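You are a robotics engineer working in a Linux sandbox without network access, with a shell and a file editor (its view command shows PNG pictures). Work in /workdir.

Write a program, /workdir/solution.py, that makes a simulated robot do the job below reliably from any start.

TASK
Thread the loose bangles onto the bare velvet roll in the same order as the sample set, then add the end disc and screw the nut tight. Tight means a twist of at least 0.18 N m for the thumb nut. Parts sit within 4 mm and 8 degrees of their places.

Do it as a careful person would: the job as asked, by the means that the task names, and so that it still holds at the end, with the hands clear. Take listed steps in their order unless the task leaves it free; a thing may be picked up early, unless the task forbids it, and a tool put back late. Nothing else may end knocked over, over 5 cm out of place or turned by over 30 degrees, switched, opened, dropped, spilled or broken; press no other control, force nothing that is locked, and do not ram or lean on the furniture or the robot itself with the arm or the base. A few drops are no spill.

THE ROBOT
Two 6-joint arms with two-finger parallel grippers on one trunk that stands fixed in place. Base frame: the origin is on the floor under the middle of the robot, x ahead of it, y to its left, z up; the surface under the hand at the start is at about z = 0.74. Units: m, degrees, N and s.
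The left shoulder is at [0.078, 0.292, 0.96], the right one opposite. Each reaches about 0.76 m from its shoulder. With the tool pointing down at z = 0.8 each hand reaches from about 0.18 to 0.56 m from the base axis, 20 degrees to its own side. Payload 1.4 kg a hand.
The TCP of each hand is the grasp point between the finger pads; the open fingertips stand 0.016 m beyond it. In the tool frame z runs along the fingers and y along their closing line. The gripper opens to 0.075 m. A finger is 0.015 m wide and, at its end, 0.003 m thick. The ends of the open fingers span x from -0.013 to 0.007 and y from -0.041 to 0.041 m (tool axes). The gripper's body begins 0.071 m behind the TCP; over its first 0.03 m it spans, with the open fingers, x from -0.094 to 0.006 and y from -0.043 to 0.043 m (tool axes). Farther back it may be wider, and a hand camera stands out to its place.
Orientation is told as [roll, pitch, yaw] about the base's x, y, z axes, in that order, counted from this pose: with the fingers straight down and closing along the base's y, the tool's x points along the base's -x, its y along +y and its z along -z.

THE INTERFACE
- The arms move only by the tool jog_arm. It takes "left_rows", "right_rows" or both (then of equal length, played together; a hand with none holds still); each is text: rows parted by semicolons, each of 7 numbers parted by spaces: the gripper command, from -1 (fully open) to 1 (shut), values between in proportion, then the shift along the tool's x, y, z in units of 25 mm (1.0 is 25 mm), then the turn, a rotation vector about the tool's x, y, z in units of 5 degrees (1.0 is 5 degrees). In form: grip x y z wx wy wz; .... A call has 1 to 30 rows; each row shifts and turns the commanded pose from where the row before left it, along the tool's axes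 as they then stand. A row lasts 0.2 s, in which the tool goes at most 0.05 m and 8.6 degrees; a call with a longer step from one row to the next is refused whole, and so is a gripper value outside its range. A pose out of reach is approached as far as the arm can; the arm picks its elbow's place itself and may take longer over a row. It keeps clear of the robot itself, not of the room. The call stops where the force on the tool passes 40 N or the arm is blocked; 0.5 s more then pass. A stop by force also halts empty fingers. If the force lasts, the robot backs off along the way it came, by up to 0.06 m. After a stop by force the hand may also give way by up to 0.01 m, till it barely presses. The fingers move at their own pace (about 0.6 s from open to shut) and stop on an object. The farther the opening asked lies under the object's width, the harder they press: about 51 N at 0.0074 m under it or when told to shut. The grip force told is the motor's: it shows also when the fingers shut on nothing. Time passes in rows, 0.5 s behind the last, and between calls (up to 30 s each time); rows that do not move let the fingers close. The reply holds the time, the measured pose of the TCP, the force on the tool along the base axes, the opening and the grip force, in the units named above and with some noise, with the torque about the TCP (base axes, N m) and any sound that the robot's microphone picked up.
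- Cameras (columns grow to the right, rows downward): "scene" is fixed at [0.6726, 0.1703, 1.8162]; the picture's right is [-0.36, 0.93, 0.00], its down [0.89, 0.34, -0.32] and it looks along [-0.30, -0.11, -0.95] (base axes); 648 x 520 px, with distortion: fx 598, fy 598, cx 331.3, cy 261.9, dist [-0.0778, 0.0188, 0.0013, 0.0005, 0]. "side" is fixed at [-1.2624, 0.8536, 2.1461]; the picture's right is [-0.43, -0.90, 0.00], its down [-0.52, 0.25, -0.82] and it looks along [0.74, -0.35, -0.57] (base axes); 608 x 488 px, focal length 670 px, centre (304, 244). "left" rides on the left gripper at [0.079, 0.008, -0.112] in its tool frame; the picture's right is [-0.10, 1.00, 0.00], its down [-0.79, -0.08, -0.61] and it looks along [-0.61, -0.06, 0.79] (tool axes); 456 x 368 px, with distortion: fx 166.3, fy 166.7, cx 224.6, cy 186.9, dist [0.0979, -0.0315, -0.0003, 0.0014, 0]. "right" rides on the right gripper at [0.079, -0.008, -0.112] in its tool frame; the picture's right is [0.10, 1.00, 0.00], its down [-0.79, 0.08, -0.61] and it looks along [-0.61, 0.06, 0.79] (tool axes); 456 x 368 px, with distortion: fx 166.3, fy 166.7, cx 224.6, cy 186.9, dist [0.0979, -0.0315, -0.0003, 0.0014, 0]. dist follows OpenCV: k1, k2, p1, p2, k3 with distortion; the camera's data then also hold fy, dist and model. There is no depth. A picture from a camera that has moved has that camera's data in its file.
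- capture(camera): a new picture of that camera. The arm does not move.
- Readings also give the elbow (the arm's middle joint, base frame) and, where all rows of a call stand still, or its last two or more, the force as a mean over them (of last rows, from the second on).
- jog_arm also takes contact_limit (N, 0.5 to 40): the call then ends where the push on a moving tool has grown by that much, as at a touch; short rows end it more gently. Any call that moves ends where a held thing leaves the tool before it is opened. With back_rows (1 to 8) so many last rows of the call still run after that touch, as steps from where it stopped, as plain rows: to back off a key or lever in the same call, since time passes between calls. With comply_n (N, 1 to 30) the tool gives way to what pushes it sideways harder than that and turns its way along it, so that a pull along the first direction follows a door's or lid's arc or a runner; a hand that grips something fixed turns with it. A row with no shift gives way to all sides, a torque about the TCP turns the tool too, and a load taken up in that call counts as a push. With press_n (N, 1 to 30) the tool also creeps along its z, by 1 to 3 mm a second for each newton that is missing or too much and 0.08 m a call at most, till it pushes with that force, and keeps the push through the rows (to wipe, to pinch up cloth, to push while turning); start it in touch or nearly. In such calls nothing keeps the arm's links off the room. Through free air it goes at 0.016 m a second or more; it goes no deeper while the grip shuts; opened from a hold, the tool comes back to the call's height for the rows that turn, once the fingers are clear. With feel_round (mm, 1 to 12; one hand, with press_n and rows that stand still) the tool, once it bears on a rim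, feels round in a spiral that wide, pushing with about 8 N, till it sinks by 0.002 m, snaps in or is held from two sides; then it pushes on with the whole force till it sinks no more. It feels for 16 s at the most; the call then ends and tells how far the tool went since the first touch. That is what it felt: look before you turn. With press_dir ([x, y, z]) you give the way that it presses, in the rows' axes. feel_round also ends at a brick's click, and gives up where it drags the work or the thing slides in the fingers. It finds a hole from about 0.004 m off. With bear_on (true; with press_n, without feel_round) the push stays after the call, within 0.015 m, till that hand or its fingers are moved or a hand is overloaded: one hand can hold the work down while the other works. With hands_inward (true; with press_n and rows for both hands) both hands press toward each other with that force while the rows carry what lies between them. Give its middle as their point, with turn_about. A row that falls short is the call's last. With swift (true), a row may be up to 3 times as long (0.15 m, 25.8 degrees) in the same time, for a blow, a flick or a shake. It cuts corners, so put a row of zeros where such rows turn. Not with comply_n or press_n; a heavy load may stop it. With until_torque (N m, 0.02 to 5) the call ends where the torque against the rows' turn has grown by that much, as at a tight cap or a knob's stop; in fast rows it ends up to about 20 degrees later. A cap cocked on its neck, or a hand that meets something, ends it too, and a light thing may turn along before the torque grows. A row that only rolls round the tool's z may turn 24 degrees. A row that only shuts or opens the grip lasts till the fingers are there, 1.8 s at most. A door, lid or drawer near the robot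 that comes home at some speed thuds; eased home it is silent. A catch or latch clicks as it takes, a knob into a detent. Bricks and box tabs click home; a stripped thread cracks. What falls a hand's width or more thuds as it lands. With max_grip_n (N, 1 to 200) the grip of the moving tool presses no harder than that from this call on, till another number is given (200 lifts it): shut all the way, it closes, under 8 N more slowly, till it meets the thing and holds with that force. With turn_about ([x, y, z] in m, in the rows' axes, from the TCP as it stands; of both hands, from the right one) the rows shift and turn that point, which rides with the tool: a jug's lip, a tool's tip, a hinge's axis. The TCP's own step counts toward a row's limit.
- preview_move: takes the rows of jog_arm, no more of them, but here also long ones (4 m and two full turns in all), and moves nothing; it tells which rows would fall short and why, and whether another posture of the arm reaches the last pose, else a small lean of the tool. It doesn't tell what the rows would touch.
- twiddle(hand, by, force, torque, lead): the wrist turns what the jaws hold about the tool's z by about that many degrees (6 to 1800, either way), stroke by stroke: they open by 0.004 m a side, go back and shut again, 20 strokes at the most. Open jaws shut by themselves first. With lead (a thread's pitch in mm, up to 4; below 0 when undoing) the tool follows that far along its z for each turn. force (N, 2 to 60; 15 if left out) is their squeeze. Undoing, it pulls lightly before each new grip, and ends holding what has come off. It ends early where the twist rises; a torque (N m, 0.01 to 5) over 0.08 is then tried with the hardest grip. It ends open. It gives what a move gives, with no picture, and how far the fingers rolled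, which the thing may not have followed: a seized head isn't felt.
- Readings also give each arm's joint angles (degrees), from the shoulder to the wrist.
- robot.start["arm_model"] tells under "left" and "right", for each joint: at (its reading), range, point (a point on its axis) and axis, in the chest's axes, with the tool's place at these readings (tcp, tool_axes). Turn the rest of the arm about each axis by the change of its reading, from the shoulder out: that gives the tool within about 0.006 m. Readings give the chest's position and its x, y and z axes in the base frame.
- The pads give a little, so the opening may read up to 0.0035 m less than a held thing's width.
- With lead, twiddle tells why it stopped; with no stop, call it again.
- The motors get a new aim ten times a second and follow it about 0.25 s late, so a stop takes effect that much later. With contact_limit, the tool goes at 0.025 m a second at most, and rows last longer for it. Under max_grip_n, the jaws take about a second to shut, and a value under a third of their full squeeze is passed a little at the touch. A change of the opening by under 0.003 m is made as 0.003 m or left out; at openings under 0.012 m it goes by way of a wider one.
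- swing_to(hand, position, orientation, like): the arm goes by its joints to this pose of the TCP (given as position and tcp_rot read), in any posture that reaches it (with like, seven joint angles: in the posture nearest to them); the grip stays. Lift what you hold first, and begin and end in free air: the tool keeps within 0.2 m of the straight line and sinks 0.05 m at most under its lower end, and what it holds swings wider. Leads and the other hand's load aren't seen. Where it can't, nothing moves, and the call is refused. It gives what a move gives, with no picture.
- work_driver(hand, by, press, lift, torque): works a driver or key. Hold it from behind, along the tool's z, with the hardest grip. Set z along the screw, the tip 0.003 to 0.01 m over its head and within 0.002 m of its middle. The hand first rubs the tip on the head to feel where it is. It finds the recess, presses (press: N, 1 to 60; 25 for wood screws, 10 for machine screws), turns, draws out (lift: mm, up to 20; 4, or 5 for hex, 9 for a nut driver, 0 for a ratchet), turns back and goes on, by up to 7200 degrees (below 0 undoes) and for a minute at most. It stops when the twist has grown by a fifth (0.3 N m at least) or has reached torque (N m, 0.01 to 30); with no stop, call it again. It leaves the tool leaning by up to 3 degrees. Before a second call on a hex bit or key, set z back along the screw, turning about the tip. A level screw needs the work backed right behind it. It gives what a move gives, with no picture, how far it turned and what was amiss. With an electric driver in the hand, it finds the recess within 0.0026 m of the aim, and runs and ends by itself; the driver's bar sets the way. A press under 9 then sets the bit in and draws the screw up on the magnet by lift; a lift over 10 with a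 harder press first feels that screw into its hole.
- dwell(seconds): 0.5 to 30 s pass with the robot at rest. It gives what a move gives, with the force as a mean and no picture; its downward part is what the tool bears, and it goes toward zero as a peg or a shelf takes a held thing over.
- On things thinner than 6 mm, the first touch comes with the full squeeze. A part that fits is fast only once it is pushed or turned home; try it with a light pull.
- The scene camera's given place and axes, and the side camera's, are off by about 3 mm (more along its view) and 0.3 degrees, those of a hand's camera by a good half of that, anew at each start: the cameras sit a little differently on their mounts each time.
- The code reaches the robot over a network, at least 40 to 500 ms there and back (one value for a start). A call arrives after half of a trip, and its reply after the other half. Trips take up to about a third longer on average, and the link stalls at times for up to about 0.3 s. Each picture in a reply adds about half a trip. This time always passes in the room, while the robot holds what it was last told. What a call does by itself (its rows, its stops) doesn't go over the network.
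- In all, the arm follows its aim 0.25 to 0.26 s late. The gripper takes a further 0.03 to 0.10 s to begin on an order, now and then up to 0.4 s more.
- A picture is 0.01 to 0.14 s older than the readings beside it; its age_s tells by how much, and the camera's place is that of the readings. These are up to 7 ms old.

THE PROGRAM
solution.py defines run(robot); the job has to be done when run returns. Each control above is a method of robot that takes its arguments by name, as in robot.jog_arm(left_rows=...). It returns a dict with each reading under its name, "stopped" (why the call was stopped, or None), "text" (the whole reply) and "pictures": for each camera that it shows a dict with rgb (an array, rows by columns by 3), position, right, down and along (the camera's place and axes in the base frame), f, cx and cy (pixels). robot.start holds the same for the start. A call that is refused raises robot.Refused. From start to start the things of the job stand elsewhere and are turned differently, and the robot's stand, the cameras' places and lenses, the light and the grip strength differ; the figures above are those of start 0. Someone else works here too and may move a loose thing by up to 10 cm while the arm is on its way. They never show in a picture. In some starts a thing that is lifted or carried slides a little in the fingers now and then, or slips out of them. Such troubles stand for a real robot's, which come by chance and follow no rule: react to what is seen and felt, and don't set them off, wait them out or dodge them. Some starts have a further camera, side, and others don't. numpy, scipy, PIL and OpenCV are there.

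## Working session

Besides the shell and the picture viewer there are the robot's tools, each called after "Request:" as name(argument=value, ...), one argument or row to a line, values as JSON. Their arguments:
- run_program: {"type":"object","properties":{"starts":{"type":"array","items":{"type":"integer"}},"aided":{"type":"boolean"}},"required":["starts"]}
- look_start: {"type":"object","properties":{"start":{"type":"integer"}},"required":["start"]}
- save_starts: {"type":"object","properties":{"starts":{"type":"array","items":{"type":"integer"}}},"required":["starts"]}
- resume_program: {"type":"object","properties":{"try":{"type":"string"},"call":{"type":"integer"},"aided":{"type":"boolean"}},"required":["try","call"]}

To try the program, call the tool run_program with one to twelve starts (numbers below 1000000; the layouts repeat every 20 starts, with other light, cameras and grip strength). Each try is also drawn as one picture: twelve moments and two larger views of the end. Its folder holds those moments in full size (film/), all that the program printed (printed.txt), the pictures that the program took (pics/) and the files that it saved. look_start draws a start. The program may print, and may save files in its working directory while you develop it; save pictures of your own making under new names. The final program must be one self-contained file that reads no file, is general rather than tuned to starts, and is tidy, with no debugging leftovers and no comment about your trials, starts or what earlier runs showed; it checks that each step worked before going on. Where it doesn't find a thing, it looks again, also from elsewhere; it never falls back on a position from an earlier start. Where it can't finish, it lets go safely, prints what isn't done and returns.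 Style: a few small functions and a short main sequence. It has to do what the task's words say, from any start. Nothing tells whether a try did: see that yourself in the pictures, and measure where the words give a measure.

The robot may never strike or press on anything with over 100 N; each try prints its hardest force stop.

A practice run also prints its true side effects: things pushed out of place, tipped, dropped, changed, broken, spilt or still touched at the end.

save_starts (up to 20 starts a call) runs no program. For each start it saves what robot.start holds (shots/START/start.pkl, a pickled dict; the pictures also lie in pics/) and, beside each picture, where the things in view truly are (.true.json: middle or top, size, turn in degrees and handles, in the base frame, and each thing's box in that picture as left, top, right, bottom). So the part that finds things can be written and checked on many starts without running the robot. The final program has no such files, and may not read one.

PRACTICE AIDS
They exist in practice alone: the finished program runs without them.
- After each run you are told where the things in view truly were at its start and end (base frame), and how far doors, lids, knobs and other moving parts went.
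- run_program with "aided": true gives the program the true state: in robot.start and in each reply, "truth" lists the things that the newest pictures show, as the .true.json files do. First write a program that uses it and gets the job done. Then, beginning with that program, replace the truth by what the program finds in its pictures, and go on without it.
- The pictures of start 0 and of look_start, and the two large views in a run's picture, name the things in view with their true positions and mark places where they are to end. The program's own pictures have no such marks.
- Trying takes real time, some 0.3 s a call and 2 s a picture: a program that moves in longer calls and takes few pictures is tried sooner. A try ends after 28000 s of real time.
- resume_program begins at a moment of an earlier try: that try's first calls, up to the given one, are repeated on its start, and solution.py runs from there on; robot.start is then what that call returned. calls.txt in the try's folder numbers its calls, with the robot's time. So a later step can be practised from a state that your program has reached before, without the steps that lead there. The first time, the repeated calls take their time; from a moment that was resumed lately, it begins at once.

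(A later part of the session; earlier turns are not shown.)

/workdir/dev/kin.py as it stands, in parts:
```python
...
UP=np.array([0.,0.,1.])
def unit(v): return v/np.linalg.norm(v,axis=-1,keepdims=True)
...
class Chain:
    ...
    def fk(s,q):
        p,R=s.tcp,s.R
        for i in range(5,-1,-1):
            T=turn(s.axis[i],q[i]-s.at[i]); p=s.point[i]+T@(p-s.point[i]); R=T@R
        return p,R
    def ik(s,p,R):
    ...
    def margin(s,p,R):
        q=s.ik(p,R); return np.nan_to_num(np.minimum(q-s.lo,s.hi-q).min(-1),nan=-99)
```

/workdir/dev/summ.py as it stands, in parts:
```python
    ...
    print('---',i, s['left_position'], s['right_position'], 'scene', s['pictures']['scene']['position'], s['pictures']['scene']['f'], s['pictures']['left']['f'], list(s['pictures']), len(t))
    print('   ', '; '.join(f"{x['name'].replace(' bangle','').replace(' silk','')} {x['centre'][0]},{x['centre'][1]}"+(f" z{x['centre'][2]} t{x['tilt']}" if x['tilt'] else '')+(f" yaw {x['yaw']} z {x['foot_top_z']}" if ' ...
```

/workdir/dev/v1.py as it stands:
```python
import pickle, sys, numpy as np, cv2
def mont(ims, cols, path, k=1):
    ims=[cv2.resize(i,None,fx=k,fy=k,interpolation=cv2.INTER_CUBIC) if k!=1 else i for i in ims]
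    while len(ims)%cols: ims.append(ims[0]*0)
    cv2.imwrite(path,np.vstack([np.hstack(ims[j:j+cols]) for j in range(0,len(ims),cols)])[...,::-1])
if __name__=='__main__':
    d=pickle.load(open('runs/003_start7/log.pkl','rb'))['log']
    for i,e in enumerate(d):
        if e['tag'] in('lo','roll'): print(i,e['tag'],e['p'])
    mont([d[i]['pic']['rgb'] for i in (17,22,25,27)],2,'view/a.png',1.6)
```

```bash
cd /workdir; cat dev/kin.py > dev/lib1.py; cat >> dev/lib1.py <<'E'
import pickle, cv2
R0=np.diag([-1.,1.,-1.])
def rpy(r,p,y): return Rot.from_euler('xyz',[r,p,y],degrees=True).as_matrix()@R0
LOG=[]; OUT=open('out.txt','w')
np.set_printoptions(precision=4,suppress=True,linewidth=220)
def say(*a): print(*a,file=OUT,flush=True)
class Arm:
    def __init__(s,robot,side):
        s.robot=robot; s.side=side; s.grip=-1; s.read(robot.start); s.cp=s.p.copy(); s.cR=s.R.copy()
        s.chain=Chain(robot.start['arm_model'][side],np.array(robot.start['chest position'])); s.sg=1 if side=='left' else -1
    def read(s,r):
        s.r=r; s.p=np.array(r[s.side+'_position']); s.R=rpy(*r[s.side+'_tcp_rot']); s.q=np.array(r[s.side+'_joint angles'])
        s.f=np.array(r[s.side+'_force']); s.gap=r[s.side+'_finger_gap']; s.tq=np.array(r[s.side+'_torque'])
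    def follow(s,poses,**k):
        rows=[]; p0,R0_=s.cp,s.cR
        for p,R in poses:
            rows.append([s.grip,*(R0_.T@(p-p0)/0.025),*(Rot.from_matrix(R0_.T@R).as_rotvec(degrees=True)/5)]); p0,R0_=p,R
        for i in range(0,len(rows),30):
            txt=';'.join(' '.join('%.4f'%v for v in r) for r in rows[i:i+30])
            r=s.robot.jog_arm(**{s.side+'_rows':txt},**k); s.read(r)
            if r['stopped']:
                say('STOP',r['stopped']); s.cp=s.p.copy(); s.cR=s.R.copy(); return r
        s.cp,s.cR=poses[-1]; return r
    def move(s,p,R=None,step=0.03,deg=6,**k):
        p=np.array(p,float); R=s.cR if R is None else R
        w=Rot.from_matrix(s.cR.T@R).as_rotvec(); d=p-s.cp
        n=int(max(1,np.ceil(np.linalg.norm(d)/step),np.ceil(np.degrees(np.linalg.norm(w))/deg)))
        poses=[(s.cp+d*i/n,s.cR@Rot.from_rotvec(w*i/n).as_matrix()) for i in range(1,n+1)]
        assert min(s.chain.margin(*x) for x in poses)>1, ('unreachable',p)
        return s.follow(poses,**k)
    def swing(s,p,R):
        q0,q1=s.chain.ik(s.cp,s.cR),s.chain.ik(np.array(p,float),R); assert s.chain.margin(np.array(p,float),R)>1,('unreachable',p)
        n=int(max(2,np.ceil(np.abs(q1-q0).sum()/7)))
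        return s.follow([s.chain.fk(q0+(q1-q0)*i/n) for i in range(1,n+1)])
    def az(s,p): d=np.array(p)-s.chain.point[0]; return np.degrees(np.arctan2(d[1],d[0]))
    def easy(s,p,yaw=None,lean0=0):
        yaw=s.az(p) if yaw is None else yaw
        for lean in range(lean0,80,2):
            R=rpy(0,-lean,yaw)
            if s.chain.margin(np.array(p,float),R)>6: return R
    def hop(s,p,R,z=1.0):
        for x in (s.cp,p):
            v=np.array([x[0],x[1],max(z,x[2])]); yaw=np.degrees(np.arctan2(*( (-(s.cR if x is s.cp else R)[0,1]),(s.cR if x is s.cp else R)[1,1])))
            if x[2]<z: s.swing(v,s.easy(v,yaw))
        s.swing(p,R)
    def park(s):
        v=[0.2,s.sg*0.52,1.0]; s.hop(np.array(v),s.easy(v,s.sg*30))
    def look(s,tag=''):
        r=s.robot.capture(camera=s.side); pic=r['pictures'][s.side]
        LOG.append(dict(tag=tag,side=s.side,pic=pic,p=s.p,R=s.R,q=s.q,cp=s.cp,cR=s.cR,gap=s.gap,truth=r.get('truth'),f=s.f)); return pic
    def show(s,tag=''):
        say(tag,s.r['time_s'],'p',s.p,'err',np.round((s.p-s.cp)*1000,1),'rerr',np.round(Rot.from_matrix(s.R@s.cR.T).as_rotvec(degrees=True),1),'f',s.f,'tq',s.tq,'gap',s.gap,s.r[s.side+'_finger_force'],s.r['stopped'])
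def things(truth):
    T={}
    for t in truth: T.setdefault(t['name'],[]).append(t)
    return T
def scene(robot,cam='scene'):
    r=robot.capture(camera=cam); LOG.append(dict(tag=cam,side=cam,pic=r['pictures'][cam],truth=r.get('truth')))
def save(robot):
    pickle.dump(dict(log=LOG,start=robot.start),open('log.pkl','wb'))
E
cat dev/lib1.py > solution.py; cat >> solution.py <<'E'
def run(robot):
  try:
    L,Rr=Arm(robot,'left'),Arm(robot,'right'); T=things(robot.start['truth'])
    roll=np.array(T['bare bangle roll'][0]['centre']); smp=np.array(T['sample bangle set'][0]['centre'])
    for a in(L,Rr):
        if a.p[2]<0.95: a.move(a.p+[-.06,0,0]); a.move([a.p[0],a.p[1],.98])
        a.park(); a.show('park')
    scene(robot)
    rng=np.random.default_rng(1)
    for a in(L,Rr):
        k=0
        while k<22:
            lo=k>=12
            p=np.array([rng.uniform(.24,.55),a.sg*rng.uniform(-.1,.45),rng.uniform(.84,.9) if lo else rng.uniform(.99,1.03)]); R=rpy(rng.uniform(-10,10),rng.uniform(-30,10),a.az(p)+rng.uniform(-80,80))
            if a.chain.margin(p,R)<6 or abs(p[1]-roll[1])>.42: continue
            if lo and min(np.hypot(*(p-roll)[:2]),np.hypot(*(p-smp)[:2]))<.16: continue
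            if a.easy([p[0],p[1],1.],np.degrees(np.arctan2(-R[0,1],R[1,1]))) is None: continue
            a.hop(p,R,.985); a.show(k); a.look('lo' if lo else 'hi'); k+=1
        p=np.array([roll[0],roll[1],.975]); a.hop(p,a.easy(p),.985); a.look('roll'); a.show('roll')
        p=np.array([roll[0],roll[1],.95]); a.move(p); a.look('roll'); a.show('roll')
        u=unit((roll-a.chain.point[0])*[1,1,0]); p=roll*[1,1,0]-u*.05+[0,0,.9]; a.move(a.cp-u*.05); a.swing(p,rpy(0,-50,a.az(p))); a.look('roll')
        a.park()
    save(robot)
  except Exception as e:
    save(robot); raise
E
```

```text
(no output)
```

Request:
run_program(
  starts=[0,9],
  aided=true,
)

```text
start 0: the program ran to its end; ended at 414 s after 154 calls; force stops 0; side effects: none; picture: runs/004_start0/film.png
truly, at the start (base frame, m): bare bangle roll middle [0.375, 0.025, 0.841], turned -90.0 degrees; gold chain bangle middle [0.238, -0.109, 0.756], turned -123.0 degrees; teal silk bangle middle [0.321, 0.429, 0.746], turned 128.0 degrees; pearl bangle middle [0.352, -0.334, 0.753], turned -178.0 degrees; blue silk bangle middle [0.268, 0.146, 0.757], turned -173.0 degrees; green silk bangle middle [0.345, -0.18, 0.756], turned -90.0 degrees; broad ruby bangle middle [0.498, 0.164, 0.762], turned 31.0 degrees; green silk bangle middle [0.245, 0.325, 0.756], turned -90.0 degrees; blue silk bangle middle [0.395, -0.076, 0.757], turned -2.0 degrees; pearl bangle middle [0.361, 0.165, 0.756], turned 161.0 degrees; teal silk bangle middle [0.245, -0.275, 0.757], turned -90.0 degrees; gold chain bangle middle [0.24, 0.245, 0.756], turned 98.0 degrees; end disc middle [0.424, 0.319, 0.756], turned 116.0 degrees; thumb nut middle [0.245, 0.025, 0.761], turned -90.0 degrees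; sample bangle set middle [0.444, -0.19, 0.847], turned -90.0 degrees; bangle set board middle [0.345, 0.025, 0.745], turned -90.0 degrees
truly, at the end (base frame, m): bare bangle roll middle [0.375, 0.025, 0.841], turned -90.0 degrees; gold chain bangle middle [0.238, -0.109, 0.756], turned -123.0 degrees; teal silk bangle middle [0.321, 0.429, 0.746], turned 128.0 degrees; pearl bangle middle [0.352, -0.334, 0.753], turned -178.0 degrees; blue silk bangle middle [0.268, 0.146, 0.757], turned -173.0 degrees; green silk bangle middle [0.345, -0.18, 0.756], turned -90.0 degrees; broad ruby bangle middle [0.498, 0.164, 0.762], turned 31.0 degrees; green silk bangle middle [0.245, 0.325, 0.756], turned -90.0 degrees; blue silk bangle middle [0.395, -0.076, 0.757], turned -2.0 degrees; pearl bangle middle [0.361, 0.165, 0.756], turned 161.0 degrees; teal silk bangle middle [0.245, -0.275, 0.757], turned -90.0 degrees; gold chain bangle middle [0.24, 0.245, 0.756], turned 98.0 degrees; end disc middle [0.424, 0.319, 0.756], turned 116.0 degrees; thumb nut middle [0.245, 0.025, 0.761], turned -90.0 degrees; sample bangle set middle [0.444, -0.19, 0.847], turned -90.0 degrees

start 9: the program ran to its end; ended at 396 s after 155 calls; force stops 0; side effects: none; picture: runs/004_start9/film.png
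truly, at the start (base frame, m): bare bangle roll middle [0.425, -0.022, 0.841], turned -90.0 degrees; gold chain bangle middle [0.292, -0.154, 0.756], turned -33.0 degrees; teal silk bangle middle [0.406, 0.297, 0.757], turned 92.0 degrees; pearl bangle middle [0.396, -0.398, 0.75], turned 89.0 degrees; blue silk bangle middle [0.274, 0.004, 0.757], turned -105.0 degrees; green silk bangle middle [0.382, -0.199, 0.756], turned -93.0 degrees; broad ruby bangle middle [0.503, 0.138, 0.763], turned -77.0 degrees; green silk bangle middle [0.294, 0.319, 0.756], turned -125.0 degrees; blue silk bangle middle [0.309, 0.1, 0.757], turned 5.0 degrees; pearl bangle middle [0.394, 0.183, 0.756], turned -90.0 degrees; teal silk bangle middle [0.295, -0.356, 0.757], turned -55.0 degrees; gold chain bangle middle [0.294, 0.182, 0.756], turned -90.0 degrees; end disc middle [0.493, 0.279, 0.756], turned -90.0 degrees; thumb nut middle [0.329, -0.069, 0.761], turned 43.0 degrees; bangle set board middle [0.395, -0.022, 0.745], turned -90.0 degrees; sample bangle set middle [0.496, -0.236, 0.847], turned -90.0 degrees
truly, at the end (base frame, m): bare bangle roll middle [0.425, -0.022, 0.841], turned -90.0 degrees; gold chain bangle middle [0.292, -0.154, 0.756], turned -33.0 degrees; teal silk bangle middle [0.406, 0.297, 0.757], turned 92.0 degrees; pearl bangle middle [0.396, -0.398, 0.75], turned 89.0 degrees; blue silk bangle middle [0.274, 0.004, 0.757], turned -105.0 degrees; green silk bangle middle [0.382, -0.199, 0.756], turned -93.0 degrees; broad ruby bangle middle [0.503, 0.138, 0.763], turned -77.0 degrees; green silk bangle middle [0.294, 0.319, 0.756], turned -125.0 degrees; blue silk bangle middle [0.309, 0.1, 0.757], turned 5.0 degrees; pearl bangle middle [0.394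, 0.183, 0.756], turned -90.0 degrees; teal silk bangle middle [0.295, -0.356, 0.757], turned -55.0 degrees; gold chain bangle middle [0.294, 0.182, 0.756], turned -90.0 degrees; end disc middle [0.493, 0.279, 0.756], turned -90.0 degrees; thumb nut middle [0.329, -0.069, 0.761], turned 43.0 degrees; sample bangle set middle [0.496, -0.236, 0.847], turned -90.0 degrees
```

```bash
cd /workdir; cat > dev/vis.py <<'E'
import numpy as np, cv2, pickle
from kin import *
from v1 import mont
np.set_printoptions(precision=4,suppress=True,linewidth=220)
class View:
    def __init__(s,pic):
        s.rgb=pic['rgb']; s.p=np.array(pic['position'],float)
        s.R=Rot.from_matrix(np.column_stack([pic['right'],pic['down'],pic['along']])).as_matrix()
        s.f=np.array([pic['f'],pic.get('fy',pic['f'])]); s.c=np.array([pic['cx'],pic['cy']]); s.k=np.array(pic.get('dist',np.zeros(5)),float)
    def distort(s,xy):
        x,y=xy[...,0],xy[...,1]; k1,k2,p1,p2,k3=s.k; r2=x*x+y*y; r=np.minimum(r2,3.2); g=1+r*(k1+r*(k2+r*k3))
        return np.stack([x*g+2*p1*x*y+p2*(r2+2*x*x),y*g+p1*(r2+2*y*y)+2*p2*x*y],-1)
    def pixel(s,P):
        c=(P-s.p)@s.R
        return s.distort(c[...,:2]/np.maximum(c[...,2:],1e-3))*s.f+s.c
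    def ray(s,px):
        d=(np.asarray(px,float)-s.c)/s.f; xy=d.copy()
        for _ in range(8): xy=xy+d-s.distort(xy)
        return np.concatenate([xy,np.ones_like(xy[...,:1])],-1)@s.R.T
    def sample(s,P,img=None):
        px=s.pixel(P).astype(np.float32)
        return cv2.remap(s.rgb if img is None else img,px[...,0],px[...,1],cv2.INTER_LINEAR)
def grid(x0,x1,y0,y1,z,step):
    X,Y=np.meshgrid(np.arange(x0,x1,step),np.arange(y0,y1,step),indexing='ij'); return np.stack([X,Y,0*X+z],-1)
def circle(c,r,n=UP,k=48):
    a=unit(np.cross(n,[1,0.1,0])); b=np.cross(n,a); t=np.linspace(0,2*np.pi,k,endpoint=False)[:,None]
    return np.array(c)+r*(np.cos(t)*a+np.sin(t)*b)
def poly(im,px,k,col=(255,0,255),closed=True,off=(0,0)):
    cv2.polylines(im,[np.int32(np.clip((px-off+.5)*k-.5,-5000,5000)*16)],closed,col,1,cv2.LINE_AA,4)
def big(im,k): return cv2.resize(im,None,fx=k,fy=k,interpolation=cv2.INTER_CUBIC)
def load(run): return pickle.load(open(f'runs/{run}/log.pkl','rb'))
E
cat > dev/t2.py <<'E'
from vis import *
D=load('004_start0'); ims=[]
for i in (1,3,15,18,23,24,25,28,49):
    e=D['log'][i]; v=View(e['pic']); im=big(v.rgb,1.15)
    for t in D['start']['truth']:
        if 'board' in t['name']: continue
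        P=circle([*t['centre'][:2],t['foot_top_z'][0]],t['size'][0]/2)
        if ((P-v.p)@v.R[:,2]).min()>0.02: poly(im,v.pixel(P),1.15)
    cv2.putText(im,f"{i} {e['side']} {e['tag']}",(5,400),0,.6,(255,255,0),2); ims.append(im)
mont(ims,3,'view/a.png')
E
PYTHONPATH=dev python3 dev/t2.py; cut -c1-130 runs/004_start0/out.txt | head -26
```

```text
park 4.7 p [0.1996 0.5148 0.9995] err [-0.4 -5.2 -0.5] rerr [-0.2  0.5 -0.2] f [-0.7 -1.6 -0.3] tq [-0.03  0.02  0.01] gap 0.075 0
park 11.1 p [ 0.2002 -0.5202  0.9996] err [ 0.2 -0.2 -0.4] rerr [0.2 0.5 0.1] f [ 0.3  0.1 -0.3] tq [ 0.01 -0.02  0.04] gap 0.075 
0 15.0 p [0.396  0.4234 0.9942] err [-2.7  0.7 -1.5] rerr [-0.5  0.4 -0.4] f [-2.  -1.  -0.4] tq [0.01 0.07 0.  ] gap 0.075 0.1 No
1 18.5 p [0.3427 0.337  1.0018] err [ 0.5  3.4 -0.3] rerr [0.1 0.4 0.4] f [ 2.  -0.4  0.6] tq [0.01 0.03 0.02] gap 0.075 0.1 None
2 27.6 p [0.3008 0.0458 1.0209] err [-2.3  1.5  0.9] rerr [-0.7 -0.  -0.5] f [-0.4  2.1 -0.7] tq [-0.01  0.03 -0.03] gap 0.075 0.0
3 32.8 p [0.252  0.1906 1.0076] err [-0.3 -0.1 -0.8] rerr [ 0.6  0.2 -0.2] f [0.2 0.1 0.1] tq [0.04 0.01 0.04] gap 0.075 0.0 None
4 36.1 p [0.2859 0.3502 1.016 ] err [ 0.  -0.6 -1.3] rerr [-0.5 -0.1 -0.6] f [-0.3  0.8 -1. ] tq [-0.03  0.01  0.03] gap 0.075 0.1
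5 40.5 p [0.3072 0.2524 1.0221] err [ 0.5  0.8 -0.1] rerr [0.1 0.5 0.5] f [ 0.7 -0.9  0.9] tq [-0.01  0.02  0.  ] gap 0.075 0.0 No
6 43.3 p [0.2725 0.2506 1.0024] err [-0.3  2.4 -2.8] rerr [ 0.2 -0.3  0.6] f [-1.   0.2 -0.7] tq [0.03 0.01 0.03] gap 0.075 0.2 No
7 48.2 p [0.4193 0.3611 1.0182] err [-2.5 -0.7 -0.8] rerr [ 0.5  0.3 -0.1] f [-2.1 -0.1  0.3] tq [-0.01  0.02 -0.01] gap 0.075 0.0
8 53.7 p [0.2739 0.0117 0.9998] err [-0.1 -0.1 -1.5] rerr [ 0.1  0.8 -0.5] f [ 0.9 -1.  -0.4] tq [-0.04  0.01 -0.04] gap 0.075 0.1
9 60.1 p [0.4514 0.1751 0.9942] err [-2.4 -0.1  1.2] rerr [ 0.2 -0.4  0. ] f [-0.2 -0.1  0.2] tq [ 0.   -0.02  0.03] gap 0.075 0.1
10 64.1 p [0.3976 0.3302 0.9992] err [ 0.7 -1.6 -2.6] rerr [-0.2  0.6 -0.7] f [0.9 0.1 0.9] tq [0.01 0.03 0.  ] gap 0.075 0.1 None
11 70.3 p [0.4319 0.2811 1.0109] err [-1.9 -0.4  0.1] rerr [-0.5 -0.1 -0.2] f [-2.1  0.3 -1.2] tq [-0.02 -0.04  0.01] gap 0.075 0.
12 78.6 p [0.304  0.4453 0.8882] err [1.6 1.8 2.7] rerr [ 0.7 -0.1 -0.1] f [-0.2 -0.8  0.9] tq [0.   0.05 0.  ] gap 0.075 0.0 None
13 87.5 p [0.3506 0.3179 0.8375] err [-1.8 -0.5 -4.1] rerr [0.4 0.8 0.2] f [ 2.1  0.6 -0.1] tq [-0.02  0.05  0.02] gap 0.075 0.0 N
14 98.1 p [0.2623 0.431  0.8695] err [-1.   1.4 -2.9] rerr [-0.9  0.2 -0.5] f [ 0.6  1.3 -0.4] tq [-0.05 -0.02 -0.01] gap 0.075 0.
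15 110.8 p [0.2863 0.1818 0.8471] err [-1.6  1.1 -1.5] rerr [ 0.7  0.5 -0.1] f [ 0.3 -0.6  0.6] tq [ 0.02 -0.03 -0.03] gap 0.075 0
16 123.0 p [0.3754 0.277  0.8517] err [2.3 0.1 2.4] rerr [ 0.7 -0.  -0.1] f [ 1.  -0.4  0.4] tq [ 0.02  0.03 -0.01] gap 0.075 0.0 
17 134.8 p [0.5293 0.2436 0.8508] err [2.  1.3 3.9] rerr [-0.7 -0.4 -0.5] f [2. 0. 0.] tq [ 0.01  0.   -0.04] gap 0.075 0.1 None
18 147.8 p [0.4386 0.2412 0.8447] err [2.8 2.2 2.8] rerr [ 0.3 -1.  -0.5] f [-0.8  0.5 -0.2] tq [ 0.01  0.01 -0.03] gap 0.075 0.1 
19 156.8 p [0.4468 0.2814 0.8435] err [-1.   0.3 -6.3] rerr [-0.6  1.2 -0.3] f [ 1.9 -0.1  0. ] tq [-0.03  0.01 -0.01] gap 0.075 0
20 171.8 p [0.4382 0.4206 0.8548] err [-2.  -0.2 -6.1] rerr [ 0.2  1.2 -0.1] f [2.6 1.  0.1] tq [0.03 0.   0.04] gap 0.075 0.0 Non
21 185.5 p [0.3245 0.2036 0.8709] err [-1.4  0.9 -2.5] rerr [ 0.   0.8 -0.1] f [ 0.9 -0.1  0.8] tq [0.01 0.03 0.01] gap 0.075 0.0 
roll 194.3 p [0.3713 0.027  0.9761] err [-3.7  2.   1.2] rerr [-0.4 -0.2  0.3] f [-1.   0.3 -0.4] tq [-0.01 -0.02  0.01] gap 0.075
roll 195.9 p [0.3732 0.0266 0.9527] err [-1.8  1.6  2.7] rerr [-0.4 -0.2  0.4] f [-1.1  0.9 -0.4] tq [ 0.01 -0.01  0.  ] gap 0.075Traceback (most recent call last):
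  File "/workdir/dev/t2.py", line 1, in <module>
    from vis import *
  File "/workdir/dev/vis.py", line 1, in <module>
    import numpy as np, cv2, pickle
ModuleNotFoundError: No module named 'cv2'
```

View /workdir/view/a.png

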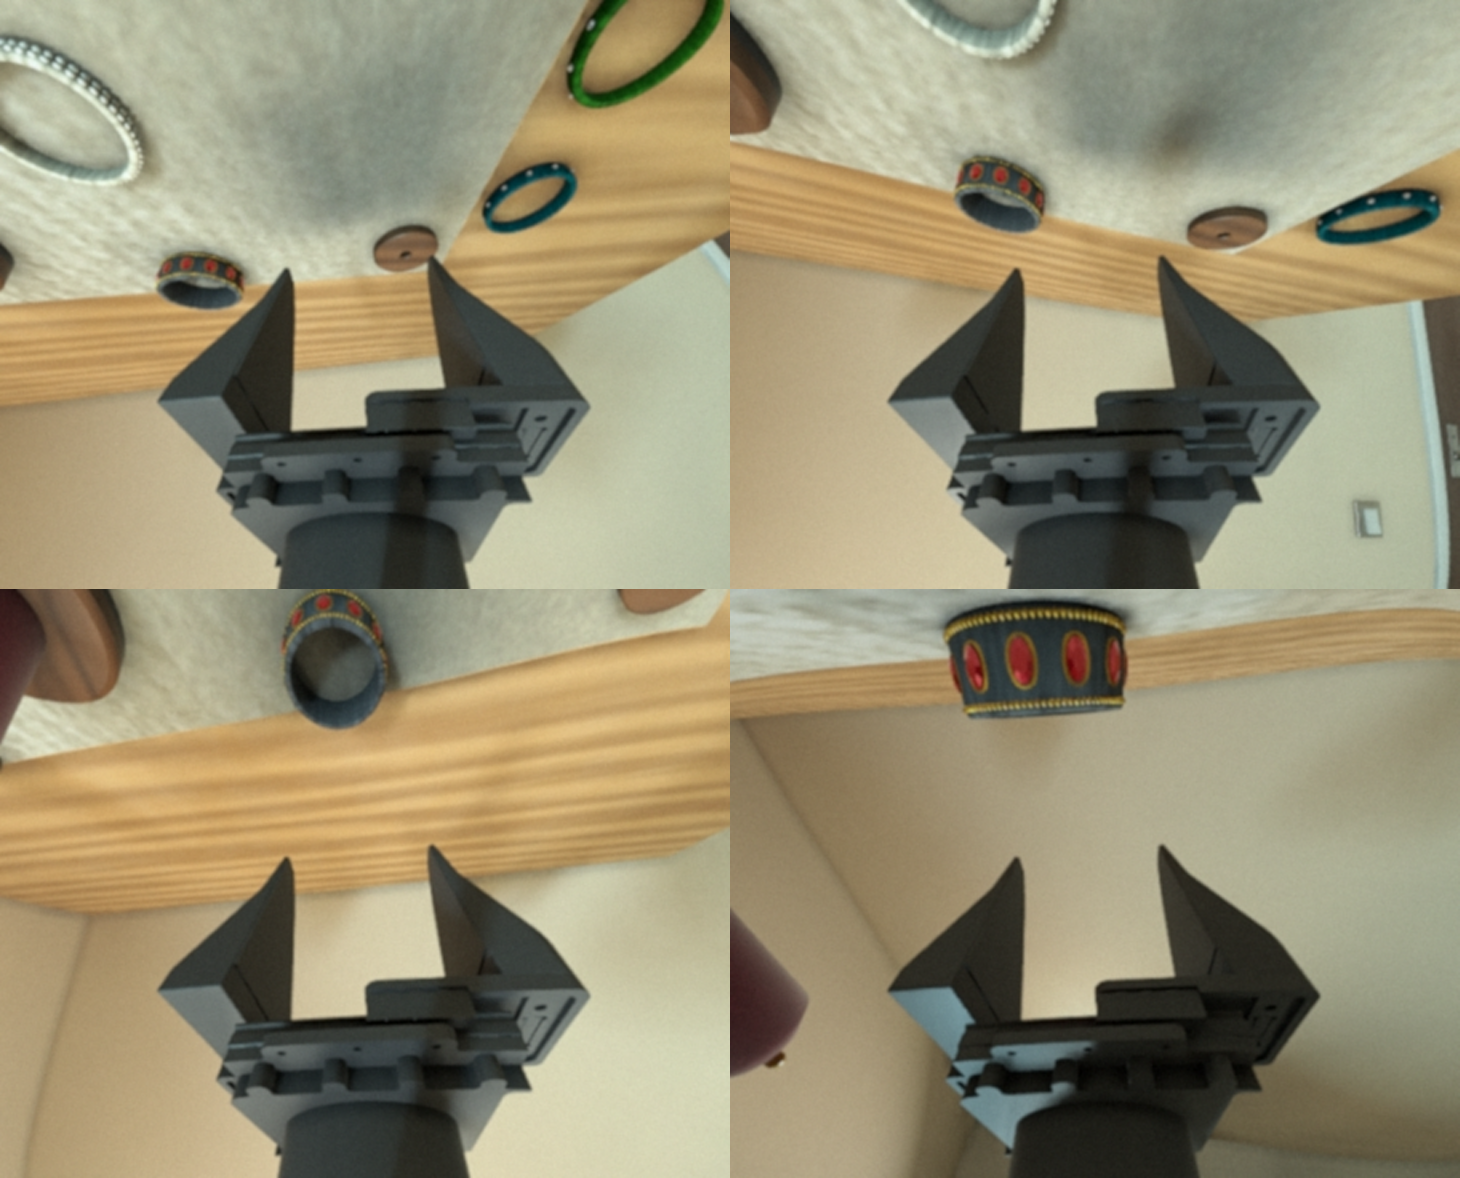

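```bash
cd /workdir; rm view/a.png; python3 dev/t2.py
```

```text
(no output)
```

View /workdir/view/a.png

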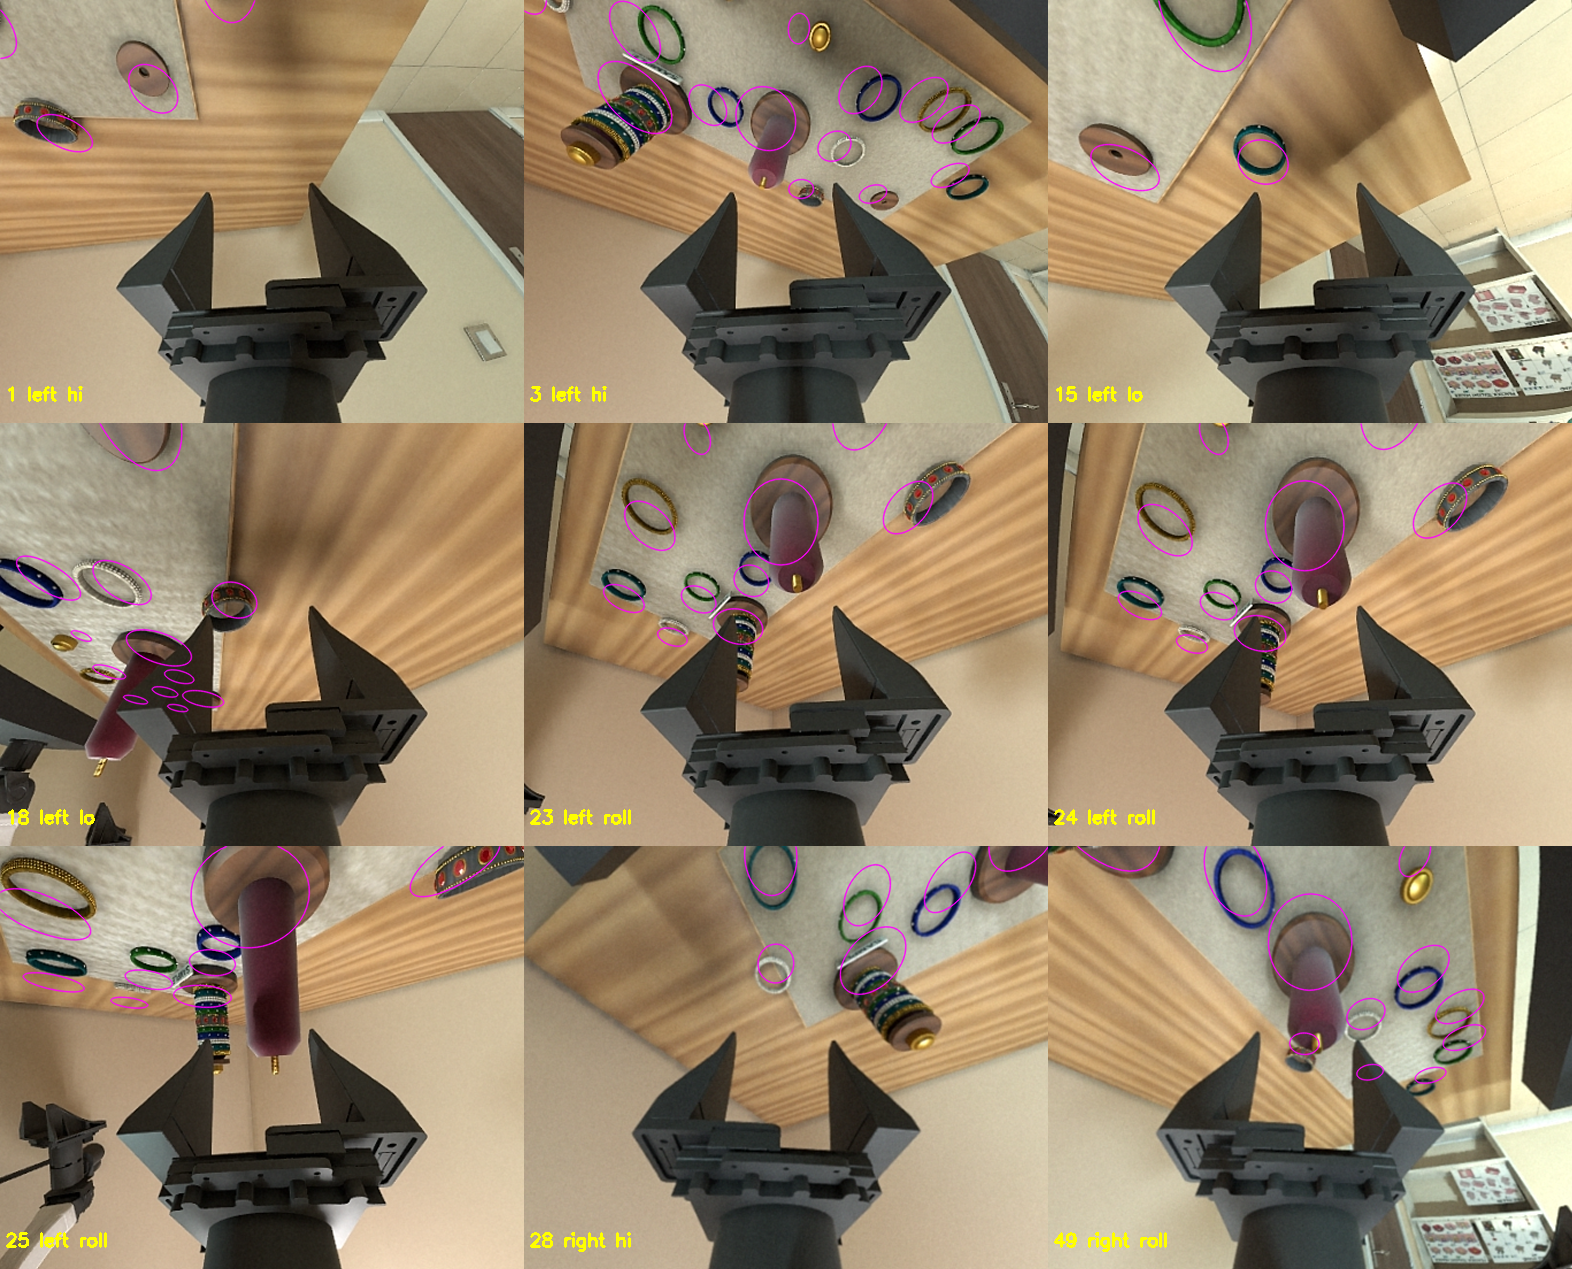

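```bash
cd /workdir; cat > dev/t3.py <<'E'
from vis import *
D=load('004_start0'); L=D['log']
def crop(i,cx,cy,r,L=L):
    im=L[i]['pic']['rgb']; k=380/(2*r); M=np.array([[k,0,190-k*cx],[0,k,190-k*cy]]); return cv2.warpAffine(im,M,(380,380),flags=cv2.INTER_CUBIC)
ims=[crop(25,42,36,48),crop(25,238,175,32),crop(24,238,140,32),crop(15,58,130,40),crop(15,184,130,32),crop(18,95,140,40),crop(49,320,35,22),crop(28,335,158,30)]
mont(ims,4,'view/a.png')
E
python3 dev/t3.py
```

```text
(no output)
```

View /workdir/view/a.png

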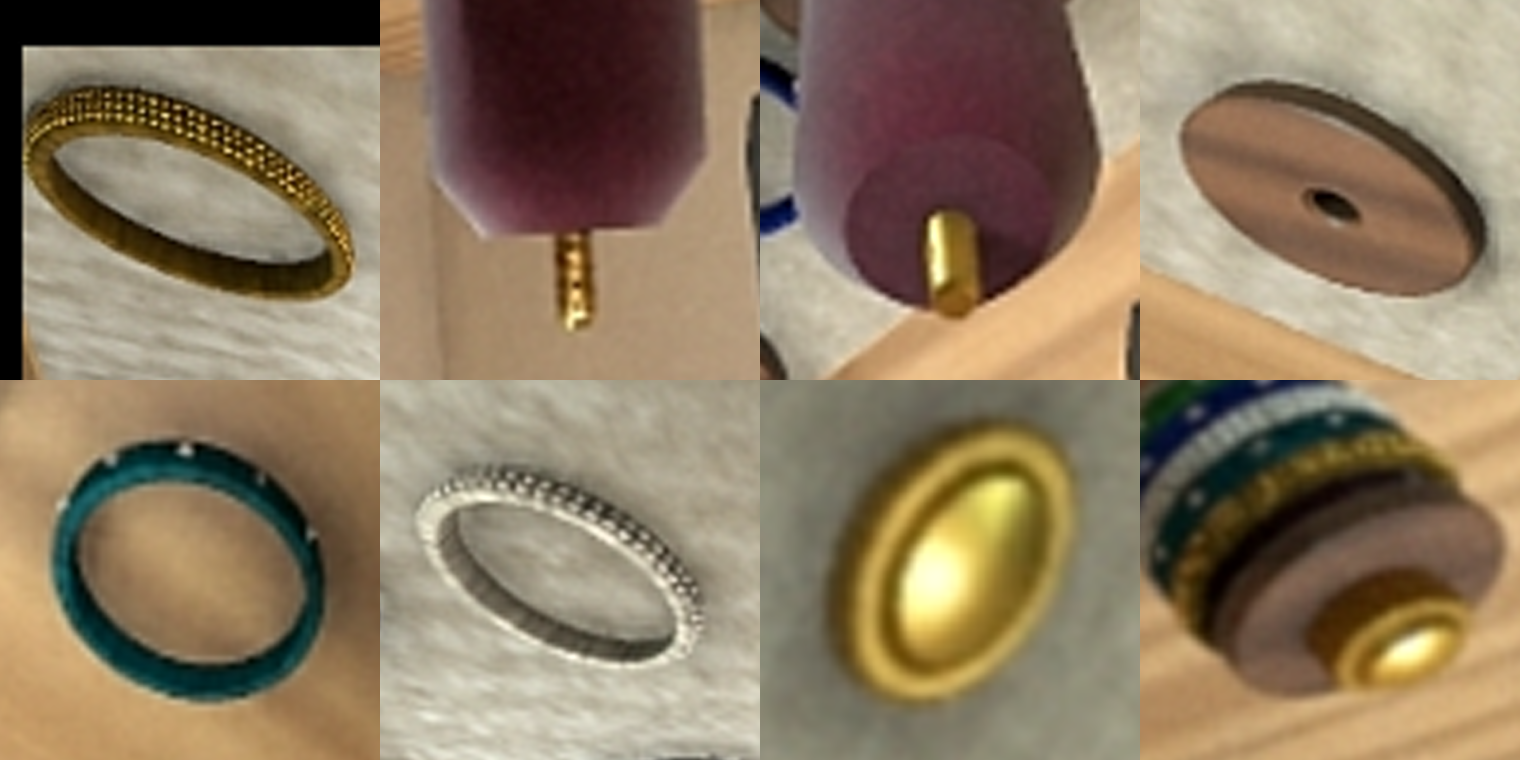

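Request:
save_starts(
  starts=[20,21,22,23,24,25,26,27,28,29,30,31,32,33,34,35,36,37,38,39],
)

```text
shots/20: start.pkl, pics/000_scene.true.json, pics/000_right.true.json, pics/000_left.true.json, pics/000_side.true.json
shots/21: start.pkl, pics/000_scene.true.json, pics/000_right.true.json, pics/000_left.true.json, pics/000_side.true.json
shots/22: start.pkl, pics/000_scene.true.json, pics/000_right.true.json, pics/000_left.true.json, pics/000_side.true.json
shots/23: start.pkl, pics/000_scene.true.json, pics/000_right.true.json, pics/000_left.true.json, pics/000_side.true.json
shots/24: start.pkl, pics/000_scene.true.json, pics/000_right.true.json, pics/000_left.true.json, pics/000_side.true.json
shots/25: start.pkl, pics/000_scene.true.json, pics/000_right.true.json, pics/000_left.true.json, pics/000_side.true.json
shots/26: start.pkl, pics/000_scene.true.json, pics/000_right.true.json, pics/000_left.true.json, pics/000_side.true.json
shots/27: start.pkl, pics/000_scene.true.json, pics/000_right.true.json, pics/000_left.true.json, pics/000_side.true.json
shots/28: start.pkl, pics/000_scene.true.json, pics/000_right.true.json, pics/000_left.true.json, pics/000_side.true.json
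shots/29: start.pkl, pics/000_scene.true.json, pics/000_right.true.json, pics/000_left.true.json, pics/000_side.true.json
shots/30: start.pkl, pics/000_scene.true.json, pics/000_right.true.json, pics/000_left.true.json, pics/000_side.true.json
shots/31: start.pkl, pics/000_scene.true.json, pics/000_right.true.json, pics/000_left.true.json, pics/000_side.true.json
shots/32: start.pkl, pics/000_scene.true.json, pics/000_right.true.json, pics/000_left.true.json, pics/000_side.true.json
shots/33: start.pkl, pics/000_scene.true.json, pics/000_right.true.json, pics/000_left.true.json, pics/000_side.true.json
shots/34: start.pkl, pics/000_scene.true.json, pics/000_right.true.json, pics/000_left.true.json, pics/000_side.true.json
shots/35: start.pkl, pics/000_scene.true.json, pics/000_right.true.json, pics/000_left.true.json, pics/000_side.true.json
shots/36: start.pkl, pics/000_scene.true.json, pics/000_right.true.json, pics/000_left.true.json, pics/000_side.true.json
shots/37: start.pkl, pics/000_scene.true.json, pics/000_right.true.json, pics/000_left.true.json, pics/000_side.true.json
shots/38: start.pkl, pics/000_scene.true.json, pics/000_right.true.json, pics/000_left.true.json, pics/000_side.true.json
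shots/39: start.pkl, pics/000_scene.true.json, pics/000_right.true.json, pics/000_left.true.json, pics/000_side.true.json
```

```bash
cd /workdir
cat > dev/det.py <<'E'
from vis import *
from scipy import ndimage
def logc(rgb): return np.log(rgb.astype(np.float32)+12)
def shift(im,d):
    return cv2.warpAffine(im,np.array([[1,0,-d[1]],[0,1,-d[0]]],float),im.shape[1::-1],borderMode=cv2.BORDER_REPLICATE)
DIRS=np.array([[np.cos(t),np.sin(t)] for t in np.arange(20)*np.pi/10])
def agree(v,q=5):
    m=v.mean(0); m/=np.linalg.norm(m,axis=-1,keepdims=True)+1e-6
    return np.partition(np.einsum('k...c,...c->k...',v,m),q,axis=0)[q]
def ringness(O,step):
    v=[]
    for u in DIRS:
        on=shift(O,u*.0285/step); a=on-shift(O,u*.017/step); b=on-shift(O,u*.040/step)
        v.append(np.where(a*b>0,np.where(abs(a)<abs(b),a,b),0))
    return agree(np.array(v))
def peaks(S,G,thr,sep):
    m=(S==ndimage.maximum_filter(S,sep))&(S>thr); idx=np.argwhere(m); out=[]
    for i,j in idx:
        w=np.maximum(S[max(i-2,0):i+3,max(j-2,0):j+3]-.6*S[i,j],0); g=G[max(i-2,0):i+3,max(j-2,0):j+3]
        out.append((S[i,j],(w[...,None]*g).sum((0,1))/w.sum()))
    return sorted(out,key=lambda x:-x[0])
def find_rings(v,step=.002,thr=.03,box=(.14,.72,-.6,.6)):
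    G=grid(*box,.755,step); O=v.sample(G,logc(v.rgb)); px=v.pixel(G); h,w=v.rgb.shape[:2]
    ok=(px>=0).all(-1)&(px<[w-1,h-1]).all(-1)&((G-v.p)@v.R[:,2]>.02)
    S=ringness(O,step)*ndimage.minimum_filter(ok,int(.06/step))
    return peaks(S,G,thr,int(.04/step))
if __name__=='__main__':
    import json,time
    for i in range(0,40):
        s=pickle.load(open(f'shots/{i}/start.pkl','rb')); T=[t for t in json.load(open(f'shots/{i}/pics/000_scene.true.json'))['things'] if t['name'].endswith('bangle')]
        t0=time.time(); F=find_rings(View(s['pictures']['scene'])); o=[]
        for sc,p in F[:14]:
            d=[np.hypot(*(p-t['centre'])[:2]) for t in T]; k=np.argmin(d)
            o.append(f"{T[k]['name'][:2]}{sc*100:.0f}" if d[k]<.018 else f'[{sc*100:.0f}]')
        print(i,' '.join(o))
    print(time.time()-t0)
E
python3 dev/det.py
```

```text
0 gr138 bl132 bl128 te117 gr114 te103 go65 go61 br31 pe26 pe21 [8] [5] [5]
1 bl163 te151 bl137 gr128 te120 go80 gr72 go51 pe30 pe20 [16] [16] [10] [5]
2 bl155 gr145 te143 bl135 te119 gr118 br45 pe37 pe19 [8] [3]
3 bl105 gr105 gr97 te93 bl92 te87 go86 go82 pe30 pe28 [11] br10 [4] [4]
4 bl162 te145 bl142 gr136 gr136 te124 go106 pe31 br30 pe16 [8] [6] [6] [5]
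5 gr118 te113 bl99 te95 bl95 gr93 go86 go47 pe35 pe28 [4] br4
6 gr94 te91 te83 gr83 br33 pe32 [12] bl5 [5] [3]
7 gr119 bl110 bl107 gr100 go90 go88 te81 te63 pe40 br29 [19] [9] [8] [7]
8 gr116 te113 te99 bl98 gr91 go74 go63 br52 pe22 [8] [7] [7] [7] [4]
9 gr123 te111 gr86 go80 te77 pe26 pe20 br19 [12] [8] [4] [3]
10 bl130 bl122 gr117 gr115 te111 te108 go97 go79 pe32 br30 pe24 [4] [3] [3]
11 gr108 bl80 bl79 gr79 go79 te76 te74 go42 pe23 pe11 [10] [9] [5]
12 bl114 gr104 go80 te73 go72 gr68 te61 br44 pe19 [12] [6] pe6 [4] [4]
13 gr120 gr112 bl111 te95 go88 br38 pe30 pe30 bl18 [16] [8] [6] [5] [5]
14 bl124 gr110 gr87 te85 te84 go75 go72 bl56 pe30 pe23 br15 [14]
15 gr90 te84 go82 go46 br33 pe29 pe27 [9] [8] [5]
16 bl175 bl168 te137 gr124 go82 go13 pe8 [5]
17 te168 gr152 te115 go111 gr100 bl49 br37 pe25 pe23 [19] [8] [6] [4] [3]
18 bl131 gr128 te105 gr93 go92 go81 br55 pe27 pe26 bl18 [16] te14 [5] [5]
19 bl132 gr123 gr116 te110 te92 go73 go73 pe42 pe33 [18] br16 [10] [10] [8]
20 bl130 te116 gr111 gr100 te85 go53 pe32 pe31 [11] br9 [5]
21 te127 bl123 gr122 te102 go78 gr59 go50 bl37 pe29 pe14 [3] [3] [3]
22 bl141 bl138 te125 gr117 go96 te55 br53 go39 pe34 pe16 [6] [4]
23 bl124 gr122 gr111 go93 te88 go87 te82 br37 pe32 pe20 [13] [7] [6]
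24 bl103 te97 gr89 gr86 go85 te74 go46 pe29 pe14 [13]
25 te153 bl150 gr150 gr137 te128 go97 pe34 br23 pe12 [10] [7] [7] [6] [5]
26 gr116 gr105 te102 te98 go65 pe39 pe12 br12 [11] [4]
27 te119 bl114 gr112 bl111 gr102 go91 go82 te81 pe45 br24 pe22 [10] [6] [5]
28 te135 gr134 bl127 gr113 go108 te92 br55 bl21 [13] pe10 [10] [6] [4] [4]
29 te130 gr115 te90 gr85 go36 br32 pe24 pe21 [10] [9] go6 [4] [3]
30 bl119 gr108 bl100 gr79 go77 te71 br68 go67 pe21 pe18 [8] [8] te5 [4]
31 gr103 gr87 te68 bl64 te46 br35 pe25 [11] [9] pe8 [7] [5] [4] [4]
32 bl177 gr152 te123 te121 go113 gr89 br79 pe25 [14] [13] [6] pe5 [4] [3]
33 gr106 bl95 te72 go63 br35 pe30 [17] [13] [6] [5] go4 [3]
34 gr124 bl106 gr97 go78 te77 go73 bl33 pe24 pe16 br8 [6] [5] [5] [3]
35 gr157 bl150 te129 te121 gr120 go103 br36 pe32 pe32 [8] [6] [4] [4]
36 gr107 te105 bl99 bl97 gr94 go88 te86 go56 br46 pe26 [14] pe12 [10] [8]
37 gr191 te184 bl176 te147 go122 gr112 go78 br53 [41] pe31 [28] [10] [9] [8]
38 gr130 gr110 bl96 go94 te93 br69 go67 bl56 pe29 pe27 [8] [7] [4]
39 bl110 gr107 te102 gr100 te99 go79 bl72 br48 pe35 [16] [4] [4] [3]
0.24002790451049805
```

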